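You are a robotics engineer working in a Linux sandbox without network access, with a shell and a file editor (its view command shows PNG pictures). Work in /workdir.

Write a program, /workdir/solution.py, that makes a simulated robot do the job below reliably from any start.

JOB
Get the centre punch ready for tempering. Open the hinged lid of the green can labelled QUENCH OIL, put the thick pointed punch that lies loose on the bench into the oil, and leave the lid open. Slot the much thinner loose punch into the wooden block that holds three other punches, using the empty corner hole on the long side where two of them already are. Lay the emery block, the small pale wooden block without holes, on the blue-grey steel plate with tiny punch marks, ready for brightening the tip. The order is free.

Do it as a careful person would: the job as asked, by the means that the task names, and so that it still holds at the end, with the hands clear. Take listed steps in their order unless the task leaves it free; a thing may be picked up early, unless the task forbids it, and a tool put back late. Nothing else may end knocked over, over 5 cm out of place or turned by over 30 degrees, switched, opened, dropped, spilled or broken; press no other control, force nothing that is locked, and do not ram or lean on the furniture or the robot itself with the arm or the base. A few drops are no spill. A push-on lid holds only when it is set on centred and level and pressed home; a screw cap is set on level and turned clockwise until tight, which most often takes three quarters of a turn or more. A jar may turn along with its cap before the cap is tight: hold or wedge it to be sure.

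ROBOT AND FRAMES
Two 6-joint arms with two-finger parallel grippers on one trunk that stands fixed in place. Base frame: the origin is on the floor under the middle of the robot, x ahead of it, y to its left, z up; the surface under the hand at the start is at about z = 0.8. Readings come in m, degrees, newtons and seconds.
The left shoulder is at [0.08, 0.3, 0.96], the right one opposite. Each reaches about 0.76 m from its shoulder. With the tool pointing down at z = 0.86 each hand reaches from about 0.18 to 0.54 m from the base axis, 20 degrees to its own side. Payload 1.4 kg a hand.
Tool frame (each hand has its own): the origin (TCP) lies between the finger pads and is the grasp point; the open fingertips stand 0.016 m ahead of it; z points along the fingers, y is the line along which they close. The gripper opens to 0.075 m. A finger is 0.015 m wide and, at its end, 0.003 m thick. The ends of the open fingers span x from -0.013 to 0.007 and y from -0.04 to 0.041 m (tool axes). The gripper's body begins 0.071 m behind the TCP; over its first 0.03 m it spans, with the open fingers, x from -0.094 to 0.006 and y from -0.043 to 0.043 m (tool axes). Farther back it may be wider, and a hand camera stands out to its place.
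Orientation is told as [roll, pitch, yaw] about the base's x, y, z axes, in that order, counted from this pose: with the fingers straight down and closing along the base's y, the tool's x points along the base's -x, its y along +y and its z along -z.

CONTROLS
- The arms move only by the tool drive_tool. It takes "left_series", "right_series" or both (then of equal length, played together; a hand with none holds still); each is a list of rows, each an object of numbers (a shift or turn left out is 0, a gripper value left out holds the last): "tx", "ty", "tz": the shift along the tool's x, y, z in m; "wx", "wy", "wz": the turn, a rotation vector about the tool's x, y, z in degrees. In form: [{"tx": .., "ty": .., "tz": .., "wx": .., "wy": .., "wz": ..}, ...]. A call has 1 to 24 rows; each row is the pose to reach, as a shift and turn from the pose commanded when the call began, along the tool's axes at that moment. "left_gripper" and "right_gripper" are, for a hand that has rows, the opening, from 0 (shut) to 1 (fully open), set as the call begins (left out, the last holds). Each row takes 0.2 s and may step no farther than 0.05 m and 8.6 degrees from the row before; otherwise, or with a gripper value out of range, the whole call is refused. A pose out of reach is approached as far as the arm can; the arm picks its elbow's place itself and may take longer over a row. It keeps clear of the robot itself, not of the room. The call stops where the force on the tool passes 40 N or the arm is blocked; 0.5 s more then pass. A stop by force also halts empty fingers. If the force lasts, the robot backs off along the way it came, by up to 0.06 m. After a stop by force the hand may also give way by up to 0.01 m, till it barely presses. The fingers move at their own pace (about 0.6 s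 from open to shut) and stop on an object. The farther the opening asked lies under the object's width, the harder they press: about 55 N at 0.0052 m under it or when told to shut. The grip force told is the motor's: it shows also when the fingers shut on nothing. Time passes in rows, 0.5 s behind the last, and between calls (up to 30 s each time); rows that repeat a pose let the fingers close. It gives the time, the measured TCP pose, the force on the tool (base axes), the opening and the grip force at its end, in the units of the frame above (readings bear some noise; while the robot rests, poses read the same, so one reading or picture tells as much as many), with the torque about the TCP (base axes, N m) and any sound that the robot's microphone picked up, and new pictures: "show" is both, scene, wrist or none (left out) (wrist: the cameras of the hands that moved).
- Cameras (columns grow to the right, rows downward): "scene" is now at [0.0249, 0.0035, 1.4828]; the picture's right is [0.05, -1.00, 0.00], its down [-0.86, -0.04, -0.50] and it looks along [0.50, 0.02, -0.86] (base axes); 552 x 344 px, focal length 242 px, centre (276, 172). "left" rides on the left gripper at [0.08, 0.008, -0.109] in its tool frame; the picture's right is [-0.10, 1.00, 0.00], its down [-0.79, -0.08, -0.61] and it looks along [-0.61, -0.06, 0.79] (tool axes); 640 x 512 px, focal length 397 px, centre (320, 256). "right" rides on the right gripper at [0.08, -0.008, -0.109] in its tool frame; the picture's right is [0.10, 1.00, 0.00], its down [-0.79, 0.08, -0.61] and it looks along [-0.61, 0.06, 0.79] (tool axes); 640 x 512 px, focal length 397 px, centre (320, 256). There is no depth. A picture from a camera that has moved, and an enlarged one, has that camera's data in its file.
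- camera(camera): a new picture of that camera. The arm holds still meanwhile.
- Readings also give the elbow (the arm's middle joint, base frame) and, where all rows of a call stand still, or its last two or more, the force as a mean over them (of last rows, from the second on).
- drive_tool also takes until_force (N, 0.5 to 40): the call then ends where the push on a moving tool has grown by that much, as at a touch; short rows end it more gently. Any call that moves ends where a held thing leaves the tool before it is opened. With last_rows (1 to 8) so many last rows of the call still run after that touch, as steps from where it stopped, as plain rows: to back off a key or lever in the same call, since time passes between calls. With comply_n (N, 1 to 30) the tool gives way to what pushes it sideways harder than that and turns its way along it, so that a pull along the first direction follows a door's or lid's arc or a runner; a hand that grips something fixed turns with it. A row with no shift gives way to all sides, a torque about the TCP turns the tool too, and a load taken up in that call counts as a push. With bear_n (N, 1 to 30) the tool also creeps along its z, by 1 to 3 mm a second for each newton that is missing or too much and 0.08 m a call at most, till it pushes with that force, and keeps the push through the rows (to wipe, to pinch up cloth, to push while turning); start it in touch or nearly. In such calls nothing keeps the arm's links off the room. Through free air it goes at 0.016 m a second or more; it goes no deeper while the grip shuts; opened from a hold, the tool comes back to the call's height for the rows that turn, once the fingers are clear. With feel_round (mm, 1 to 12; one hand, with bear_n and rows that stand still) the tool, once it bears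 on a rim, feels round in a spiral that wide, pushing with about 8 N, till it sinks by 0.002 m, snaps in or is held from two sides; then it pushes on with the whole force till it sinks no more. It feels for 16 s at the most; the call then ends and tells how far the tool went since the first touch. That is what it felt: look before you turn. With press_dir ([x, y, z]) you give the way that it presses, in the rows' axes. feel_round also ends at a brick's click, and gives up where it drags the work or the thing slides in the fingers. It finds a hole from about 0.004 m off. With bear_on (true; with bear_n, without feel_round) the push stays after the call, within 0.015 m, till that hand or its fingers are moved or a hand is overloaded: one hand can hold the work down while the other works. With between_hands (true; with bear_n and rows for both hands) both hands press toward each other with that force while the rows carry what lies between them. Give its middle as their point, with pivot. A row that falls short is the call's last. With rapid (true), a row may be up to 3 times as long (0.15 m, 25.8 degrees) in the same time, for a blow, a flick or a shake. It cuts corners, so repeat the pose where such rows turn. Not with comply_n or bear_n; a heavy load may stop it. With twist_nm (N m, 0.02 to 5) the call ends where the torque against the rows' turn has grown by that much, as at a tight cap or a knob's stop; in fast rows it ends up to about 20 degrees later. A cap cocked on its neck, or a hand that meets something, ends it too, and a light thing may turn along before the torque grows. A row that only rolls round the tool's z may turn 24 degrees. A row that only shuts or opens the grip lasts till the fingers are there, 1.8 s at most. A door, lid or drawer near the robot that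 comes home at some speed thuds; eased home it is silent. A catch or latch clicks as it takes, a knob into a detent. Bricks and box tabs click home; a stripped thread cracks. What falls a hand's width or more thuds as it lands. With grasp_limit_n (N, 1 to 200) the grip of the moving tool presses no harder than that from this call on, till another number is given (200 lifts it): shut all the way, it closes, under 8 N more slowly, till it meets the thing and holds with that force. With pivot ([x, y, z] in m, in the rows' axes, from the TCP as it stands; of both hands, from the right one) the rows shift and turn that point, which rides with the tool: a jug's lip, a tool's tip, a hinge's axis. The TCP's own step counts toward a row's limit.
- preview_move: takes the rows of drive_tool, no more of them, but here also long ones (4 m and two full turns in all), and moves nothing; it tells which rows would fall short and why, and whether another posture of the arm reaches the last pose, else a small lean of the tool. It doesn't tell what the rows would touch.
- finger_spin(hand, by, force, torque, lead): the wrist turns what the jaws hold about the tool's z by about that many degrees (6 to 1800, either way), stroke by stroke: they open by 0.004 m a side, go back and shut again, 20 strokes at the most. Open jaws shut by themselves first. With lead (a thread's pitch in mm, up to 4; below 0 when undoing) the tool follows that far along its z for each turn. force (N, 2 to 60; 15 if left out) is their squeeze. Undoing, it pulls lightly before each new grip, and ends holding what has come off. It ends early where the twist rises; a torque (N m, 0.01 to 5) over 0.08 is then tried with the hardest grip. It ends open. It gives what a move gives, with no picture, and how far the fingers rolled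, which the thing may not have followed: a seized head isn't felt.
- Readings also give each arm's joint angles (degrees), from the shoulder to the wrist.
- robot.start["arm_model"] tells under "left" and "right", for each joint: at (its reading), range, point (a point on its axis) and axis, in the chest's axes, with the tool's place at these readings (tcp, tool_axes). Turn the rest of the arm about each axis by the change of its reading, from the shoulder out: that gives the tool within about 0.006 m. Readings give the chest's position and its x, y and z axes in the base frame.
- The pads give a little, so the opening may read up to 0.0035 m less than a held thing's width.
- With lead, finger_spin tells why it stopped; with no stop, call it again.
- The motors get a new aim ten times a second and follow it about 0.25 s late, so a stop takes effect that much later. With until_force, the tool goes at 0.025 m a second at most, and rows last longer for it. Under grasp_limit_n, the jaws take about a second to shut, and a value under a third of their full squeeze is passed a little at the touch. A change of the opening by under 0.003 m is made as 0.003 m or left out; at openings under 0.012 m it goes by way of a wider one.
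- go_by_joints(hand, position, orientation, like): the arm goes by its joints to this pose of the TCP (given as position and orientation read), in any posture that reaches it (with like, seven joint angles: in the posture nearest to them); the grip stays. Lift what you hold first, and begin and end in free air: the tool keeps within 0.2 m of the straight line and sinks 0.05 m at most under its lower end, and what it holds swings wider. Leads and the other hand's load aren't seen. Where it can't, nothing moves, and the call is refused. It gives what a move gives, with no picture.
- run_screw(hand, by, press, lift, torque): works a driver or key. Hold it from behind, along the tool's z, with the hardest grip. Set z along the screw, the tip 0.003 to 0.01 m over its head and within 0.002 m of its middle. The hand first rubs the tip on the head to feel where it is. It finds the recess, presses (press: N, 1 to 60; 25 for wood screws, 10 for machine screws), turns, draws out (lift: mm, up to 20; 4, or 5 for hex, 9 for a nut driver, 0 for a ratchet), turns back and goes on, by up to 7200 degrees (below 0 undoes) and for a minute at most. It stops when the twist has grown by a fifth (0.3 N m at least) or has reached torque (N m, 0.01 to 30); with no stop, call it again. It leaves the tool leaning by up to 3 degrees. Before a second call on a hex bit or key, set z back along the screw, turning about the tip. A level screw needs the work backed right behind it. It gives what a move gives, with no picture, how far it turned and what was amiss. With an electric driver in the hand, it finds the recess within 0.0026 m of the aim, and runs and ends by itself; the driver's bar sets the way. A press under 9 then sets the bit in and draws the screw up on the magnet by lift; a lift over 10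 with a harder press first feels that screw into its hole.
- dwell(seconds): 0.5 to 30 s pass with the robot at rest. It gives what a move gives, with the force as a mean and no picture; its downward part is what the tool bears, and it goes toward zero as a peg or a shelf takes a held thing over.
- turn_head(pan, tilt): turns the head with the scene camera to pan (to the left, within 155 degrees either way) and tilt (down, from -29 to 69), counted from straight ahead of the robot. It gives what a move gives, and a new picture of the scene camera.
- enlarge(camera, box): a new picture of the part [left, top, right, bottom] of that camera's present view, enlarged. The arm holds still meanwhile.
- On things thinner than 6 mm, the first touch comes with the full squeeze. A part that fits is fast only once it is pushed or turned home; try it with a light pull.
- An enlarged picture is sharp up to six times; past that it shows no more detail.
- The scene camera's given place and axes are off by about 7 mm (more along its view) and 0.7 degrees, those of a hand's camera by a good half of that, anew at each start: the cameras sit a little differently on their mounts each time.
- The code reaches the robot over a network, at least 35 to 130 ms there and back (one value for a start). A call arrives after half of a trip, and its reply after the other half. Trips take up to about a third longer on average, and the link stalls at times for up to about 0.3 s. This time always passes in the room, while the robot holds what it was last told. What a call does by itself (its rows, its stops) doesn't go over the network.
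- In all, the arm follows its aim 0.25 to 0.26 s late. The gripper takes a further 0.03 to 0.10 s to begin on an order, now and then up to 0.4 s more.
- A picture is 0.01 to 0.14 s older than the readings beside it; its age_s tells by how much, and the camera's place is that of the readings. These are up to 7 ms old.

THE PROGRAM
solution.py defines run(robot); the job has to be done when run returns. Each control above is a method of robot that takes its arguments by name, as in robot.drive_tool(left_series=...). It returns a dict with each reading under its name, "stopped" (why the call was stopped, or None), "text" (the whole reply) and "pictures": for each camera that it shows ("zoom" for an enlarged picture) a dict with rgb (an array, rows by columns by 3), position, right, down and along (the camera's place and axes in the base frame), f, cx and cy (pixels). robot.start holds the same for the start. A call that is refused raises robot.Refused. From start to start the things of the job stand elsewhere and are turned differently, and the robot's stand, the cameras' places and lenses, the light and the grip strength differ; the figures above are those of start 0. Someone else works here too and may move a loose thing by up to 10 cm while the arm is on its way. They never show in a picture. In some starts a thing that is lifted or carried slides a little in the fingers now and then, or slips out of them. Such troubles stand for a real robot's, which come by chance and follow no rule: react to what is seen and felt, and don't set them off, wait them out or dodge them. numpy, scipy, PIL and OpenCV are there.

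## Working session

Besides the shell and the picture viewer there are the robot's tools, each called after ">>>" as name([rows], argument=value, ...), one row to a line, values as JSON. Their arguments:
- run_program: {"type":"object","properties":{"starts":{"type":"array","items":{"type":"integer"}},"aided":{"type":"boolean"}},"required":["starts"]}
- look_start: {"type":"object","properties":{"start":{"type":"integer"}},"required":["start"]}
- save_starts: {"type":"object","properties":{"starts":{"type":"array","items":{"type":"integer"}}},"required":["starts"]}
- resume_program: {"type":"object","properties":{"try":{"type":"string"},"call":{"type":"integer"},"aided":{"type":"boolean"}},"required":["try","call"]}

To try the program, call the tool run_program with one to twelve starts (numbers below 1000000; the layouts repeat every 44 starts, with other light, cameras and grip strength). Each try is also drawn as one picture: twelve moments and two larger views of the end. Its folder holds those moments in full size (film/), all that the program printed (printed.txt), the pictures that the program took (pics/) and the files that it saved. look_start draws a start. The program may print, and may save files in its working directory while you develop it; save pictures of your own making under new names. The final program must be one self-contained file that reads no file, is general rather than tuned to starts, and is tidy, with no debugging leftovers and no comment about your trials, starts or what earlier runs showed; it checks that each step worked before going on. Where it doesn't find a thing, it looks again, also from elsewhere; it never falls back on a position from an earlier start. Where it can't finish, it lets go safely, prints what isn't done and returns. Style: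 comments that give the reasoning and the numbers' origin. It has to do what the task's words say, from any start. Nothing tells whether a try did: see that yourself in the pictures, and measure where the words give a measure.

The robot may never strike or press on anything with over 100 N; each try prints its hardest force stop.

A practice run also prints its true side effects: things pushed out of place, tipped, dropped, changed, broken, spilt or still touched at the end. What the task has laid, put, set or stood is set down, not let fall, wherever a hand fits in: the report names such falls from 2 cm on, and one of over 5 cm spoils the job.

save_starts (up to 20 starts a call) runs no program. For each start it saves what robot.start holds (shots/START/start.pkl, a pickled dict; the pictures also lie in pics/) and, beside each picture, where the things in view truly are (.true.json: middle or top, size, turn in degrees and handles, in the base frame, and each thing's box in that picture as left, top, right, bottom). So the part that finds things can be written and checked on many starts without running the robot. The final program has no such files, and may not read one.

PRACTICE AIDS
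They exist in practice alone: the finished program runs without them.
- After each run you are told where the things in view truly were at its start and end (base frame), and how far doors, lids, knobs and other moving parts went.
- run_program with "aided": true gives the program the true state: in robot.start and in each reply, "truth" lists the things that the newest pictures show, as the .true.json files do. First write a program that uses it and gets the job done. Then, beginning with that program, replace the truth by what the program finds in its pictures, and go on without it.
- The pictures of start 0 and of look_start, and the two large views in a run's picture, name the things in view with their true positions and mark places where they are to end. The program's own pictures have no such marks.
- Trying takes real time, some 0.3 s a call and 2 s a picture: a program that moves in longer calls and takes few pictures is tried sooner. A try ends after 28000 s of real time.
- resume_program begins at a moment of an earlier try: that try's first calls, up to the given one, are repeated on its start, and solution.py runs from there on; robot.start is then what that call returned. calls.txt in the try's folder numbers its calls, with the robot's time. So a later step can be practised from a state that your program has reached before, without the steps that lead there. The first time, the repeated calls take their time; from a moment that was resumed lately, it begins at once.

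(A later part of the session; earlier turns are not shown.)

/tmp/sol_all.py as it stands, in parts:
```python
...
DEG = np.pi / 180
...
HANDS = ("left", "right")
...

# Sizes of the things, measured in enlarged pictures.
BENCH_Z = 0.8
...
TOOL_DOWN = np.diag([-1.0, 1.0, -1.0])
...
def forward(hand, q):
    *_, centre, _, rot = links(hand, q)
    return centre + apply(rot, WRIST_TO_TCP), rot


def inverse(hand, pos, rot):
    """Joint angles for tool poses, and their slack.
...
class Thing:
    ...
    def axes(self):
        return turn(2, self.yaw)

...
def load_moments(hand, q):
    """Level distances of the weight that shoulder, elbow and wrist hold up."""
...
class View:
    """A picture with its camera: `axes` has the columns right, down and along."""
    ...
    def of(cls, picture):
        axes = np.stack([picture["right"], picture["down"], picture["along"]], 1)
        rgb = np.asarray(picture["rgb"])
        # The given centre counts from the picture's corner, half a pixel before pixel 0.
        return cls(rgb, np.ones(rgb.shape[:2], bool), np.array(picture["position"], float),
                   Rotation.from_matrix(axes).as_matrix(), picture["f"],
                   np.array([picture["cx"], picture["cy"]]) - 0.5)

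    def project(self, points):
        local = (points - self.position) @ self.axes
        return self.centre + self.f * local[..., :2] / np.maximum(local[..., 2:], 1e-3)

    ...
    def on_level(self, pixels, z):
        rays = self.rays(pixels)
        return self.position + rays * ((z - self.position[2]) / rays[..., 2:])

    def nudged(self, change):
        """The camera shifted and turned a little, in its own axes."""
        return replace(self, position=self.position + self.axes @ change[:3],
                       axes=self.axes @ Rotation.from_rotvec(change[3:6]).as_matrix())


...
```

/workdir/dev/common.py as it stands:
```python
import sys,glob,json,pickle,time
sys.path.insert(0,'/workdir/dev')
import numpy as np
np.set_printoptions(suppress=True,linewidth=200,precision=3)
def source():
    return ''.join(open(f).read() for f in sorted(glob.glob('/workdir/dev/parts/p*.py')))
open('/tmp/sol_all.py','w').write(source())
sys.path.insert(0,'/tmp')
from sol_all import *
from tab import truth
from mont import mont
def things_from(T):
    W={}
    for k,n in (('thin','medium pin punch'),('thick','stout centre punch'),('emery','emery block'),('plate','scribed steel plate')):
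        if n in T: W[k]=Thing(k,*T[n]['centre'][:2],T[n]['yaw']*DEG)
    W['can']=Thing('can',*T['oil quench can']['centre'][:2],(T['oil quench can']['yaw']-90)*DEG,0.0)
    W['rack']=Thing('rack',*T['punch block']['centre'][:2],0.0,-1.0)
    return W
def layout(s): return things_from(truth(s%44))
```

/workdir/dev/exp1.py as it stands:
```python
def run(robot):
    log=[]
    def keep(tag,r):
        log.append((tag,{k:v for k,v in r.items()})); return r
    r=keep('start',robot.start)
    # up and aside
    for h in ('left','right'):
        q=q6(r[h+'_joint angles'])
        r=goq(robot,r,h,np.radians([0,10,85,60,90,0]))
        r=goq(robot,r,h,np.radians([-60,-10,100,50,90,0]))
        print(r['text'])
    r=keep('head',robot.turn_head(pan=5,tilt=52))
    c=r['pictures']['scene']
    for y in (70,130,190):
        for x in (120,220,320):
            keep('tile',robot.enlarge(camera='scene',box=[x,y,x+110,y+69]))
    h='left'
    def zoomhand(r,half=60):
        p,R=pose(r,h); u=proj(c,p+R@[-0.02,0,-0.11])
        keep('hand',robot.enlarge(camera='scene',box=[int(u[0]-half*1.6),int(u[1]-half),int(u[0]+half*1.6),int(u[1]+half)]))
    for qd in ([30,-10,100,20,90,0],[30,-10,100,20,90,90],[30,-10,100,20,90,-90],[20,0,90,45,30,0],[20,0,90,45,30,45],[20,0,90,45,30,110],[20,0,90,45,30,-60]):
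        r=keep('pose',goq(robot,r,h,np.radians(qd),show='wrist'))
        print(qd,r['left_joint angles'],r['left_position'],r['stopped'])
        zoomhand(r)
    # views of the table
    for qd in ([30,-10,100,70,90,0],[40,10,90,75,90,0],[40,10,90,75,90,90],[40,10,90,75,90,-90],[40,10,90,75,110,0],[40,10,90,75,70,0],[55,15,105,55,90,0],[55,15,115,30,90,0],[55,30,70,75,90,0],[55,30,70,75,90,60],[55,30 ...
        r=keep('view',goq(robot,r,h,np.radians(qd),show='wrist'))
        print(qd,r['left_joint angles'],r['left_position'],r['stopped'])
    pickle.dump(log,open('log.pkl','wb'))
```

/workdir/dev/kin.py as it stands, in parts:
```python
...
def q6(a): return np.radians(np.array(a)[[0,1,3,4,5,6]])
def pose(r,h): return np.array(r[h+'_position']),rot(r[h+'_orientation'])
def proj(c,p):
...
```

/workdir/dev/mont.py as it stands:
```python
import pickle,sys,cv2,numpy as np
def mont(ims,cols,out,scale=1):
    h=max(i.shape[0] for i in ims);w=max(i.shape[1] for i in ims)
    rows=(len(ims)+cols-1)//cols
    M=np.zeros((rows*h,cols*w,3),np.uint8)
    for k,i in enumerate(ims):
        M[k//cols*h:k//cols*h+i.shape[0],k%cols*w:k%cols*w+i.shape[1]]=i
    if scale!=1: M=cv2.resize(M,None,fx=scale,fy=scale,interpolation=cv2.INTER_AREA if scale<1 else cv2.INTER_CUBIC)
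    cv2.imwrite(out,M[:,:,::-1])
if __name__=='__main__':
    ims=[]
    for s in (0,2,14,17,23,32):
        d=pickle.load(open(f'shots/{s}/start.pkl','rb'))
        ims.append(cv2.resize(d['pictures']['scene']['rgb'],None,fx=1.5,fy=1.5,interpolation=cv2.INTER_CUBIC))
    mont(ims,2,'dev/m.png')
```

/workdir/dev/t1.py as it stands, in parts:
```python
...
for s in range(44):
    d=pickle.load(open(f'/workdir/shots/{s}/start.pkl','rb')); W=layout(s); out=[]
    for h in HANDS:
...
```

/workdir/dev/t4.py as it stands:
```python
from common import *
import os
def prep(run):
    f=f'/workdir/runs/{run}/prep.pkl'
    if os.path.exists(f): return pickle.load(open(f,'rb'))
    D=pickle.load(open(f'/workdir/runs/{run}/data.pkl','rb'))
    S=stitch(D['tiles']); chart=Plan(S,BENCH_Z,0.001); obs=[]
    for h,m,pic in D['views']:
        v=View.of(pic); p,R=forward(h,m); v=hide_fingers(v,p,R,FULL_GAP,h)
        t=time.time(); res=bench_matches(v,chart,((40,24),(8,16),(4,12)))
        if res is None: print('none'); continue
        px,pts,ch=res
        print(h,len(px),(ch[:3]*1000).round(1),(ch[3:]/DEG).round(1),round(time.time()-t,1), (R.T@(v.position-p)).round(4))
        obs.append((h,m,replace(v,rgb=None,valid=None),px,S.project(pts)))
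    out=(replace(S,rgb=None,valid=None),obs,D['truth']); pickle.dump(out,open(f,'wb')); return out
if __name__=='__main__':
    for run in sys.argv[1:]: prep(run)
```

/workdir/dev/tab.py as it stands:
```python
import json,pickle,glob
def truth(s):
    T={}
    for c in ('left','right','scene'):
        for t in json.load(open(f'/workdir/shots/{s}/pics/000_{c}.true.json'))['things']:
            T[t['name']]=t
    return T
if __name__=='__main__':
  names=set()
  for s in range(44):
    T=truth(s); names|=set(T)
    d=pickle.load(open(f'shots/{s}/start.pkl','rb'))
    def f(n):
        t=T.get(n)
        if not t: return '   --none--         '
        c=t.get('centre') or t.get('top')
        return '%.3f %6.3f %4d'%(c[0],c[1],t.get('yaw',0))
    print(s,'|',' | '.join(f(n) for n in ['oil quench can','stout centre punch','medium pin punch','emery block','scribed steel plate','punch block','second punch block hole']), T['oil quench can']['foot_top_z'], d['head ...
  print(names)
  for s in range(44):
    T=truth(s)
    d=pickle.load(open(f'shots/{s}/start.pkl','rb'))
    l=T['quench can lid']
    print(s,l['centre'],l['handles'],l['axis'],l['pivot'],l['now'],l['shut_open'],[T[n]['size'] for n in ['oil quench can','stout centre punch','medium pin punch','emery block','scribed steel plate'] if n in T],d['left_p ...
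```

```bash
cd /workdir/dev; cat > t5.py <<'E'
from common import *
from t4 import prep
# nominal mount
for h in HANDS:
    A=[];P=[]
    for s in range(44):
        d=pickle.load(open(f'/workdir/shots/{s}/start.pkl','rb'))
        p=np.array(d[h+'_position']);R=Rotation.from_euler('xyz',d[h+'_orientation'],degrees=True).as_matrix()@TOOL_DOWN
        v=View.of(d['pictures'][h]); A.append(Rotation.from_matrix(R.T@v.axes)); P.append(R.T@(v.position-p))
    A=Rotation.concatenate(A); print(h,np.mean(P,0)*1000,np.std(P,0)*1000,A.mean().as_matrix().round(4).tolist(),(A*A.mean().inv()).as_rotvec(degrees=True).std(0),A.mean().as_euler('ZYZ',degrees=True))
    globals()['M_'+h]=(np.mean(P,0),A.mean().as_matrix())
def fit(run,feat,verbose=True):
    S,obs,T=prep(run)
    O=[]
    for h,m,v,px,spx in obs:
        mp,mR=globals()['M_'+h]; R=v.axes@mR.T; p=v.position-R@mp
        q=inverse(h,p,R)[0]; k=len(px)//40+1
        O.append((h,q,v,px[::k],spx[::k]))
    nf=feat('left',O[0][1]).shape[1]; na=6+nf; n=6+2*na
    def cam(x,h,q,v,loc=None):
        a=x[6+na*(h=='right'):][:na]
        qq=q+feat(h,q)@a[6:]+(0 if loc is None else loc)
        p,R=forward(h,qq); mp,mR=globals()['M_'+h]
        return replace(v,position=p+R@mp,axes=R@mR).nudged(a[:6]),p,R
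    def res(x):
        Sc=S.nudged(x[:6]); out=[x[:3]/0.005,x[3:6]/(0.5*DEG)]
        for k in (0,1):
            a=x[6+na*k:][:na]; out+=[a[:3]/0.003,a[3:6]/(0.3*DEG),a[6:]/(4*DEG)]
        for i,(h,q,v,px,spx) in enumerate(O):
            loc=x[n+6*i:][:6]
            out+=[((cam(x,h,q,v,loc)[0].project(Sc.on_level(spx,BENCH_Z))-px)/0.7).ravel(),loc/(0.2*DEG)]
        return np.concatenate(out)
    r=least_squares(res,np.zeros(n+6*len(O)),x_scale=0.01); x=r.x
    loc=x[n:].reshape(-1,6); e=np.array([cam(x,h,q,v,loc[i])[1]-cam(x,h,q,v)[1] for i,(h,q,v,_,_) in enumerate(O)])
    print(run,'cost',round(r.cost),'scene',x[:3]*1000,x[3:6]/DEG,'loc rms',loc.std(0)/DEG,'tcp rms',e.std(0)*1000)
    for k in (0,1):
        a=x[6+na*k:][:na]; print('  mount',a[:3]*1000,a[3:6]/DEG,'par',a[6:]/DEG)
    return O,loc,x
f0=lambda h,q:np.eye(6)
f1=lambda h,q:np.c_[np.eye(6),np.diag(load_moments(h,q))[:,1:4]]
if __name__=='__main__':
  for run in ('010_start0','010_start16'):
    fit(run,f0); O,loc,x=fit(run,f1)
    if run=='010_start0':
      for o,l in zip(O,loc): print(o[0],(o[1]/DEG).round(),(l/DEG).round(2))
E
time python3 t5.py
```

```text
left [  80.074    7.769 -109.25 ] [0.502 0.327 0.285] [[-0.0974, -0.787, -0.6092], [0.9952, -0.0769, -0.0597], [0.0001, -0.6121, 0.7908]] [0.06  0.048 0.056] [-174.406   37.743  -90.009]
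right [  80.198   -7.744 -109.052] [1.001 0.807 0.178] [[0.0978, -0.787, -0.6092], [0.9952, 0.0775, 0.0597], [0.0002, -0.6121, 0.7908]] [0.059 0.053 0.056] [174.407  37.741 -90.022]
010_start0 cost 309 scene [ 5.726  2.559 -2.376] [-0.23  -0.239  0.361] loc rms [0.12  0.201 0.085 0.086 0.21  0.162] tcp rms [0.607 1.176 1.809]
  mount [-2.403 -3.882  3.798] [-0.003 -0.453 -0.299] par [ 0.279 -0.027  0.248  0.216  0.7    1.906]
  mount [-1.17  -1.122 -1.316] [-0.236  0.101  0.073] par [ 1.624  0.267  0.032  0.854  3.721 -5.396]
010_start0 cost 305 scene [ 5.967  2.794 -2.263] [-0.225 -0.27   0.331] loc rms [0.116 0.183 0.076 0.076 0.209 0.161] tcp rms [0.592 1.125 1.608]
  mount [-2.479 -4.173  4.077] [ 0.001 -0.458 -0.301] par [ 0.282 -0.755 -0.138  0.243  0.723  1.952  0.96   0.922  1.371]
  mount [-1.253 -1.055 -1.286] [-0.242  0.094  0.071] par [ 1.657  0.539 -0.724  0.791  3.715 -5.405 -0.362  1.79   0.805]
left [ 50.  35.  57.  72. 115. -14.] [-0.06  0.02  0.03  0.06  0.17  0.12]
left [ 25.   8. 107.  59. 113.  84.] [ 0.09  0.11 -0.05 -0.03 -0.12  0.  ]
left [-13.  13.  84.  73.  69. -46.] [-0.01 -0.12 -0.03  0.12 -0.16  0.03]
left [ 48.  17.  93.  39. 105.  12.] [-0.08  0.14  0.04  0.    0.17 -0.15]
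left [ 45.  30.  68.  55. 108.  85.] [ 0.2   0.08 -0.1   0.01  0.11 -0.12]
left [ 21.   5. 116.  31.  84.  58.] [ 0.06  0.04  0.1  -0.01  0.09 -0.05]
left [15. 22. 93. 54. 68. 45.] [ 0.08 -0.12 -0.02  0.06  0.13  0.05]
left [34. 16. 90. 56. 95. 16.] [-0.16  0.09  0.04 -0.01  0.01 -0.03]
left [  9.  11. 112.  21.  93.  42.] [ 0.05  0.03  0.03 -0.04 -0.14 -0.09]
left [ -6.  15. 104.  53.  76.  31.] [-0.05 -0.14  0.07 -0.05 -0.21 -0.01]
left [ 61.  63.  41.  75. 118. -50.] [-0.28  0.1  -0.08 -0.15  0.19  0.03]
left [ 29.  18.  89.  59. 111.   9.] [ 0.08  0.07  0.03 -0.11 -0.1  -0.06]
left [ 35.  21.  92.  60. 109.  43.] [-0.15 -0.02  0.02 -0.01  0.03  0.07]
left [ 16.  18.  76.  54.  96. -18.] [ 0.08 -0.04 -0.01  0.05 -0.14  0.08]
left [  11.   36.   60.   75.   66. -103.] [ 0.03 -0.23 -0.04  0.04  0.15  0.05]
left [  0.  11. 104.  52.  88. -76.] [ 0.13 -0.02 -0.03  0.06 -0.15  0.06]
right [ -2.  39.  71.  31.  66. -56.] [-0.14 -0.15 -0.09  0.07  0.01  0.1 ]
right [  1. -16. 142.  21.  84.  51.] [-0.04 -0.29  0.03 -0.1  -0.23  0.03]
right [ 17.  29.  84.  46.  90. -79.] [-0.14 -0.04  0.   -0.06  0.1   0.03]
right [  4.  34.  73.  66. 102.  12.] [ 0.12 -0.14 -0.05  0.07 -0.42  0.16]
right [ 25.  13. 111.  24. 105.   1.] [-0.1   0.02  0.02 -0.05  0.13 -0.2 ]
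right [ 6. 45. 59. 76. 70. 78.] [ 0.1  -0.08 -0.13 -0.03 -0.14  0.16]
right [18. 21. 95. 35. 86. 27.] [-0.07 -0.    0.01  0.07  0.18 -0.11]
right [ 4. 39. 47. 72. 70.  1.] [ 0.19 -0.19 -0.03  0.14 -0.01  0.12]
right [ -6.  24.  92.  25.  65. -59.] [ 0.06 -0.15 -0.09  0.03 -0.19  0.15]
right [ 31.   7. 119.  11.  89. -44.] [ 0.03  0.14  0.13 -0.15  0.37 -0.36]
right [ 53.  37.  70.  61. 122.  91.] [-0.11  0.57  0.18 -0.05  0.31  0.04]
right [ 24.  29.  81.  66. 104. 111.] [-0.15 -0.01  0.11 -0.09 -0.06  0.17]
right [-10.  33.  85.  45.  70. -17.] [ 0.01 -0.25 -0.12  0.13 -0.45  0.06]
right [ 48.   9. 110.  16.  86.  34.] [ 0.11  0.51  0.11  0.06  0.5  -0.59]
right [  25.   27.   79.   75.   99. -106.] [ 0.14  0.08 -0.09 -0.05 -0.11  0.22]
010_start16 cost 317 scene [ 1.689 -0.333 -2.952] [0.001 0.105 0.333] loc rms [0.126 0.104 0.107 0.101 0.191 0.106] tcp rms [0.775 1.234 0.859]
  mount [1.407 2.206 1.521] [ 0.085 -0.072 -0.092] par [-0.143  0.004  0.252  1.085 -1.664 -0.045]
  mount [ 0.847 -3.185 -4.587] [ 0.05  -0.098 -0.078] par [-0.653 -0.062  0.557  2.425  0.626  2.248]
010_start16 cost 314 scene [ 1.76  -0.206 -3.006] [0.004 0.095 0.321] loc rms [0.124 0.095 0.088 0.08  0.192 0.105] tcp rms [0.659 1.189 0.734]
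  mount [1.427 1.948 1.81 ] [ 0.093 -0.078 -0.097] par [-0.12  -0.389 -0.914  1.106 -1.644 -0.007  0.529  2.694  1.926]
  mount [ 0.771 -3.366 -4.341] [ 0.035 -0.12  -0.093] par [-0.642 -0.224 -0.169  2.397  0.616  2.241  0.169  1.648  2.326]
real	0m20.427s
user	0m26.178s
sys	0m0.120s
```

```bash
cd /workdir/dev; cat > t6.py <<'E'
from t5 import *
import cv2
ims=[]
for run in ('010_start0','010_start16'):
    O,loc,x=fit(run,f1); D=pickle.load(open(f'/workdir/runs/{run}/data.pkl','rb'))
    for k,h in enumerate(HANDS):
        a=x[6+15*k:][:15]; mp,mR=globals().get('M_'+h) or getattr(sys.modules['t5'],'M_'+h)
        pics=[p for hh,m,p in D['views'] if hh==h]
        v=replace(View.of(pics[0]),position=mp,axes=mR)
        med=np.median([p['rgb'] for p in pics],0).astype(np.uint8)
        for side in (1,-1):
            pts=np.array([(xx,side*(0.0375+t),z) for xx,z,t in ((0.007,0.016,0),(0.007,0.016,0.003),(-0.008,0.016,0),(0.007,0,0),(0.007,-0.02,0),(-0.022,0,0))])
            u0=v.project(pts);u1=v.nudged(a[:6]).project(pts)
            c=np.round(v.project(pts[3])).astype(int)
            crop=cv2.resize(np.clip(med[c[1]-70:c[1]+70,c[0]-50:c[0]+50]*1.8,0,255).astype(np.uint8),None,fx=4,fy=4,interpolation=cv2.INTER_CUBIC)
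            for u,col in ((u0,(255,0,0)),(u1,(0,255,0))):
                for w in u: cv2.circle(crop,tuple(((w-c+[50,70]+0.5)*4).astype(int).tolist()),3,col,-1)
            ims.append(crop)
mont(ims,4,'m.png',0.9)
E
python3 t6.py >/dev/null
```

```text
(no output)
```

View /workdir/dev/m.png

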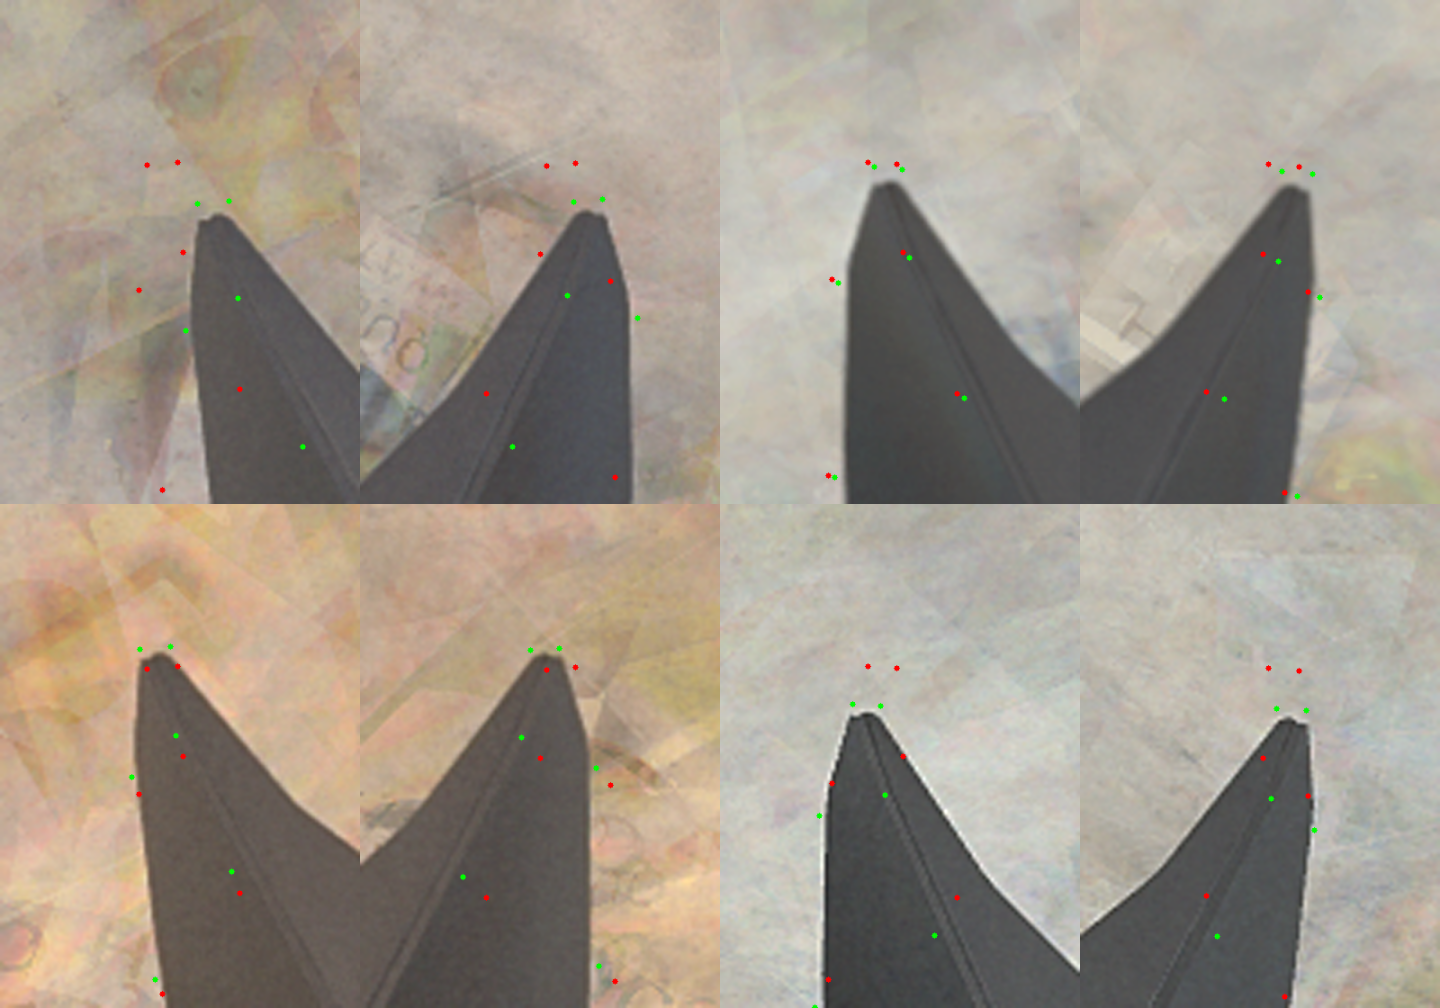

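```bash
cd /workdir; ls -la dev dev/parts; cat dev/parts/p0_head.py dev/parts/p1_kin.py
```

```text
dev:
total 2508
drwxr-xr-x 3 agent agent    4096 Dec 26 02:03 .
drwxr-xr-x 7 agent agent    4096 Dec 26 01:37 ..
-rw-r--r-- 1 agent agent     848 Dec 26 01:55 common.py
-rw-r--r-- 1 agent agent    1563 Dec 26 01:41 exp1.py
-rw-r--r-- 1 agent agent    1577 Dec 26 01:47 exp2.py
-rw-r--r-- 1 agent agent    1449 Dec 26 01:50 exp3.py
-rw-r--r-- 1 agent agent    2923 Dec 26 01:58 exp4.py
-rw-r--r-- 1 agent agent    2643 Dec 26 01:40 kin.py
-rw-r--r-- 1 agent agent 1444815 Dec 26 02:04 m.png
-rw-r--r-- 1 agent agent     726 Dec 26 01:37 mont.py
-rw-r--r-- 1 agent agent 1049756 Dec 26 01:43 ortho.png
drwxr-xr-x 2 agent agent    4096 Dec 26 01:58 parts
-rw-r--r-- 1 agent agent     784 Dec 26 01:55 t1.py
-rw-r--r-- 1 agent agent    3528 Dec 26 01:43 t2.py
-rw-r--r-- 1 agent agent    1471 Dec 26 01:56 t3.py
-rw-r--r-- 1 agent agent     879 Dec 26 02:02 t4.py
-rw-r--r-- 1 agent agent    2332 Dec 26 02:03 t5.py
-rw-r--r-- 1 agent agent    1125 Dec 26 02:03 t6.py
-rw-r--r-- 1 agent agent    1179 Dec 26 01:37 tab.py

dev/parts:
total 44
drwxr-xr-x 2 agent agent  4096 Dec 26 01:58 .
drwxr-xr-x 3 agent agent  4096 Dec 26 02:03 ..
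-rw-r--r-- 1 agent agent  1649 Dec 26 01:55 p0_head.py
-rw-r--r-- 1 agent agent 10744 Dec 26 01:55 p1_kin.py
-rw-r--r-- 1 agent agent  2848 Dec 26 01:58 p2_route.py
-rw-r--r-- 1 agent agent  5340 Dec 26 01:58 p3_arm.py
-rw-r--r-- 1 agent agent  7355 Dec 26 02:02 p4_view.py
"""Get the centre punch ready for tempering.

The head camera maps the bench and finds the things by their outlines. The
hand cameras are located on that map by the bench's texture, which calibrates
the arms. Every grasp is planned together with its set-down, against a model
of the arm and of what stands on the bench, and every step is checked by a
fresh look before the next begins. Lengths are in metres, angles in radians.
"""
import itertools
from dataclasses import dataclass, replace

import cv2
import numpy as np
from scipy.optimize import least_squares
from scipy.spatial.transform import Rotation

DEG = np.pi / 180
UP = np.array([0.0, 0.0, 1.0])
HANDS = ("left", "right")
SIDE = {"left": 1.0, "right": -1.0}

# Sizes of the things, measured in enlarged pictures.
BENCH_Z = 0.8
CAN_RADIUS, CAN_FOOT, CAN_FLOOR_Z, LID_Z = 0.054, 0.12, 0.806, 0.986
HINGE_OUT, HINGE_Z = 0.059, 0.984       # the hinge pin, from the can's axis
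KNOB_OUT, KNOB_Z = 0.030, 1.010         # the knob's head, opposite the hinge
KNOB_RADIUS, KNOB_HALF_HEIGHT = 0.011, 0.006
LID_STOP = 105 * DEG                    # the lid rests here, leaning back
RACK = (0.135, 0.09, 0.06)              # the wooden block with six holes
HOLE_PITCH, HOLE_RADIUS, HOLE_FLOOR_Z = 0.042, 0.014, 0.812
RACK_TOP_Z = BENCH_Z + RACK[2]
STANDING_TOP_Z = 0.965                  # tip of the longest punch in the rack
SIZE = {"thin": (0.120, 0.014, 0.014), "thick": (0.116, 0.022, 0.022),
        "emery": (0.110, 0.042, 0.023), "plate": (0.100, 0.070, 0.012),
        "rack": RACK}


class Trouble(Exception):
    """A step did not go as planned; the caller looks again and retries."""


# ---------------------------------------------------------------- kinematics

def turn(axis, angle):
    """Rotation matrices about a base axis (0, 1, 2), for any array of angles."""
    angle = np.asarray(angle, float)
    i, j = (axis + 1) % 3, (axis + 2) % 3
    m = np.zeros(angle.shape + (3, 3))
    m[..., axis, axis] = 1
    m[..., i, i] = m[..., j, j] = np.cos(angle)
    m[..., j, i] = np.sin(angle)
    m[..., i, j] = -np.sin(angle)
    return m


def apply(rot, vector):
    return (rot @ np.asarray(vector, float)[..., None])[..., 0]


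def flip(rot):
    return np.swapaxes(rot, -1, -2)


def norm(vector):
    return np.linalg.norm(vector, axis=-1)


def unit(vector):
    return vector / norm(vector)[..., None]


def heading(yaw):
    return turn(2, yaw)[..., 0]


def wrap(angle, period=2 * np.pi):
    return (angle + period / 2) % period - period / 2


def grid(*axes):
    """Every combination of the given values, as one flat array per axis."""
    return [a.ravel() for a in np.meshgrid(*axes, indexing="ij")]


TOOL_DOWN = np.diag([-1.0, 1.0, -1.0])

# Link lengths and joint ranges, read off robot.start["arm_model"]. Its third
# joint is a dummy and is left out.
SHOULDER_OUT, UPPER_ARM, FOREARM, FOREARM_BEND, WRIST_LINK = 0.02, 0.264, 0.2522, 13.76 * DEG, 0.0739
WRIST_TO_TCP = np.array([0.044, 0.0, 0.1665])
Q_MIN = np.array([-148, -88, 2, -88, 2, -118]) * DEG
Q_MAX = np.array([173, 118, 175, 88, 178, 118]) * DEG
REAL_JOINTS = [0, 1, 3, 4, 5, 6]


def arm_base(hand):
    return np.array([0.06, 0.3 * SIDE[hand], 0.96])


def links(hand, q):
    """Shoulder, elbow, wrist pitch and wrist centre points; wrist and tool axes."""
    side = SIDE[hand]
    plane = turn(2, -side * q[..., 0])
    shoulder = arm_base(hand) + SHOULDER_OUT * plane[..., 0]
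    elbow = shoulder + UPPER_ARM * (plane @ turn(1, q[..., 1]))[..., 2]
    pitch = elbow + FOREARM * (plane @ turn(1, q[..., 1] + q[..., 2] - FOREARM_BEND))[..., 2]
    wrist_axes = plane @ turn(1, q[..., 1:4].sum(-1))
    centre = pitch + WRIST_LINK * wrist_axes[..., 2]
    tool_axes = wrist_axes @ turn(0, -side * (q[..., 4] - np.pi / 2)) @ turn(2, -side * q[..., 5])
    return shoulder, elbow, pitch, centre, wrist_axes, tool_axes


def forward(hand, q):
    *_, centre, _, rot = links(hand, q)
    return centre + apply(rot, WRIST_TO_TCP), rot


def inverse(hand, pos, rot):
    """Joint angles for tool poses, and their slack.

    Slack is the least room left to a limit, in units of 10 degrees for a joint
    and of 0.02 m for the stretched arm; it is negative out of reach.
    """
    side = SIDE[hand]
    centre = pos - apply(rot, WRIST_TO_TCP) - arm_base(hand)
    azimuth = np.arctan2(centre[..., 1], centre[..., 0])
    local = turn(2, -azimuth) @ rot
    swing = np.arcsin(np.clip(-local[..., 1, 2], -1, 1))
    pitch = np.arctan2(local[..., 0, 2], local[..., 2, 2]) % (2 * np.pi)
    roll = np.arctan2(local[..., 1, 0], local[..., 1, 1])
    out = norm(centre[..., :2]) - SHOULDER_OUT - WRIST_LINK * np.sin(pitch)
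    up = centre[..., 2] - WRIST_LINK * np.cos(pitch)
    span = np.hypot(out, up)
    bend = np.arccos(np.clip((span**2 - UPPER_ARM**2 - FOREARM**2) / (2 * UPPER_ARM * FOREARM), -1, 1))
    lift = np.arctan2(out, up) - np.arctan2(FOREARM * np.sin(bend), UPPER_ARM + FOREARM * np.cos(bend))
    q = np.stack([-side * azimuth, lift, bend + FOREARM_BEND, pitch - lift - bend - FOREARM_BEND,
                  np.pi / 2 - side * swing, -side * roll], -1)
    slack = np.minimum(q - Q_MIN, Q_MAX - q).min(-1) / (10 * DEG)
    # Near the end of its swing the wrist's pitch and roll axes line up, and a
    # small change of pose takes a large change of both.
    slack = np.minimum(slack, (76 * DEG - abs(swing)) / (10 * DEG))
    return q, np.minimum(slack, (UPPER_ARM + FOREARM - span) / 0.02)


def tool_axes(yaw, pitch, lean=0.0):
    """The tool, pitched forward from pointing down, leant sideways and yawed."""
    return turn(2, yaw) @ turn(0, lean) @ turn(1, -np.asarray(pitch)) @ TOOL_DOWN


# ------------------------------------------------------ shapes and clearance

@dataclass
class Thing:
    """A thing on the bench. Its x axis runs along its length: toward the tip
    for a punch, from the hinge to the knob for the can, and for the rack away
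    from the end with the hole to be filled. `detail` is the lid's angle for
    the can and the side (1 or -1, along y) of that hole for the rack."""
    kind: str
    x: float
    y: float
    yaw: float
    detail: float = 0.0

    @property
    def axes(self):
        return turn(2, self.yaw)

    @property
    def centre(self):
        return self.at(0, 0, BENCH_Z + (SIZE[self.kind][2] / 2 if self.kind in SIZE else 0))

    def at(self, along, across, z):
        return np.array([self.x, self.y, z]) + self.axes @ [along, across, 0]


def lid_frame(can, angle):
    """The hinge point and the lid's axes (x toward the knob, z its normal)."""
    return can.at(-HINGE_OUT, 0, HINGE_Z), can.axes @ turn(1, -np.asarray(angle))


LID_MIDDLE = np.array([HINGE_OUT, 0, LID_Z - HINGE_Z])
KNOB_MIDDLE = np.array([HINGE_OUT + KNOB_OUT, 0, KNOB_Z - HINGE_Z])


def goal_hole(rack):
    return rack.at(-HOLE_PITCH, rack.detail * HOLE_PITCH / 2, RACK_TOP_Z)


def box(centre, axes, size):
    """The signed distance to a box, as a function of points."""
    def distance(points):
        d = abs((points - centre) @ axes) - np.asarray(size) / 2
        return norm(np.maximum(d, 0)) + np.minimum(d.max(-1), 0)
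    return distance


def cylinder(centre, axis, radius, length):
    def distance(points):
        along = (points - centre) @ axis
        across = np.sqrt(np.maximum(((points - centre)**2).sum(-1) - along**2, 0)) - radius
        along = abs(along) - length / 2
        return (np.hypot(np.maximum(across, 0), np.maximum(along, 0))
                + np.minimum(np.maximum(across, along), 0))
    return distance


def post(foot, radius, top_z):
    return cylinder(np.array([foot[0], foot[1], (BENCH_Z + top_z) / 2]), UP, radius, top_z - BENCH_Z)


def lid_solids(can, angle, with_knob=True):
    hinge, axes = lid_frame(can, angle)
    parts = [cylinder(hinge + axes @ LID_MIDDLE, axes[:, 2], CAN_RADIUS + 0.001, 0.004)]
    if with_knob:
        parts.append(cylinder(hinge + axes @ (KNOB_MIDDLE - [0, 0, 0.009]), axes[:, 2], KNOB_RADIUS, 0.03))
    return parts


def can_solids(can):
    return [post(can.centre, CAN_RADIUS + 0.001, HINGE_Z - 0.002),
            box(can.centre, can.axes, (CAN_FOOT, CAN_FOOT, 0.012)),
            box(can.at(-HINGE_OUT, 0, HINGE_Z - 0.008), can.axes, (0.012, 0.032, 0.026))]


def standing_solids(rack):
    """The punches in the rack: two in line with the goal hole, one beside the far one."""
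    across = rack.detail * HOLE_PITCH / 2
    return [post(rack.at(a, b, 0), 0.011, top) for a, b, top in
            ((0, across, 0.945), (HOLE_PITCH, across, STANDING_TOP_Z), (HOLE_PITCH, -across, STANDING_TOP_Z))]


def solids(thing):
    if thing.kind == "can":
        return can_solids(thing) + lid_solids(thing, thing.detail)
    if thing.kind == "slotted":     # the thin punch in its hole, leaning any way
        return [post(thing.centre, 0.035, HOLE_FLOOR_Z + SIZE["thin"][0])]
    if thing.kind == "laid":        # the emery block on the plate
        return [box(thing.at(0, 0, BENCH_Z + 0.024), thing.axes, SIZE["emery"])]
    whole = [box(thing.centre, thing.axes, SIZE[thing.kind])]
    return whole + standing_solids(thing) if thing.kind == "rack" else whole


def bench_solid(points):
    return points[..., 2] - BENCH_Z


def obstacles(things, without=()):
    return [s for name, thing in things.items() if name not in without for s in solids(thing)]


# The hand in tool axes, measured in side views: a finger's outline as x, z and
# thickness there, then rail, motor, camera strut and camera as x, y, z, radius.
FINGER = np.array([
    (0.007, 0.016, 0.003), (-0.008, 0.016, 0.003), (0.007, 0, 0.005), (-0.022, 0, 0.005),
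    (0.007, -0.02, 0.009), (-0.015, -0.02, 0.009), (-0.036, -0.016, 0.008), (-0.05, -0.031, 0.012),
    (0.007, -0.04, 0.015), (-0.022, -0.042, 0.016), (-0.069, -0.043, 0.016), (-0.094, -0.049, 0.02),
    (0.007, -0.062, 0.025), (-0.025, -0.062, 0.025), (-0.058, -0.062, 0.025), (-0.094, -0.066, 0.025)])
BODY = np.array([(x, y, -0.08, 0.013) for x in (-0.083, -0.057, -0.031, -0.005) for y in (-0.04, -0.013, 0.013, 0.04)]
                + [(-0.044, 0, z, 0.033) for z in (-0.11, -0.14, -0.17)] + [(-0.082, 0, -0.1, 0.018)]
                + [(x, 0.005, -0.127, 0.009) for x in (0.01, 0.035, 0.06)] + [(0.091, 0.009, -0.124, 0.02)])
FULL_GAP, FINGERTIP_Z = 0.075, 0.016


def finger_points(gap):
    x, z, thickness = FINGER.T
    return np.concatenate([np.stack([x, side * (gap / 2 + t), z], -1)
                           for side in (1, -1) for t in (0 * thickness, thickness)])


def body_balls(hand, q):
    """Centres and radii of balls that cover the arm and the hand, fingers apart."""
    _, elbow, pitch, centre, wrist_axes, rot = links(hand, q)
    on_hand = (centre + apply(rot, WRIST_TO_TCP))[..., None, :] + (BODY[:, :3] * [1, SIDE[hand], 1]) @ flip(rot)
    motor = centre - 0.055 * wrist_axes[..., 0]
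    on_arm = np.stack([motor] + [pitch + f * (elbow - pitch) for f in (0, 0.2, 0.4, 0.6)], -2)
    return np.concatenate([on_hand, on_arm], -2), np.concatenate([BODY[:, 3], [0.045] * 5])


def own_clearance(hand, q):
    """Room between the hand's camera and its own forearm and upper arm."""
    shoulder, elbow, pitch, centre, _, rot = links(hand, q)
    camera = centre + apply(rot, WRIST_TO_TCP + BODY[-1, :3] * [1, SIDE[hand], 1])
    room = []
    for a, b in ((shoulder, elbow), (elbow, pitch)):
        f = np.clip(((camera - a) * (b - a)).sum(-1) / ((b - a)**2).sum(-1), 0, 1)
        room.append(norm(camera - a - f[..., None] * (b - a)) - 0.07)
    return np.minimum(*room)


def clearance(hand, q, gap, shapes, load=None, tips_on_bench=False):
    """The least distance of arm, hand and load (points in tool axes) from the
    shapes and the bench. `tips_on_bench` lets fingers and load reach the bench."""
    pos, rot = forward(hand, q)
    local = finger_points(gap)
    exempt = local[:, 2] > -0.01
    if load is not None:
        local, exempt = np.concatenate([local, load]), np.concatenate([exempt, np.ones(len(load), bool)])
    balls, radii = body_balls(hand, q)
    points = np.concatenate([pos[..., None, :] + local @ flip(rot), balls], -2)
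    radii = np.concatenate([np.zeros(len(local)), radii])
    room = bench_solid(points)
    if tips_on_bench:
        room[..., np.flatnonzero(exempt)] = 1.0
    for shape in shapes:
        room = np.minimum(room, shape(points))
    return np.minimum((room - radii).min(-1), own_clearance(hand, q))
```

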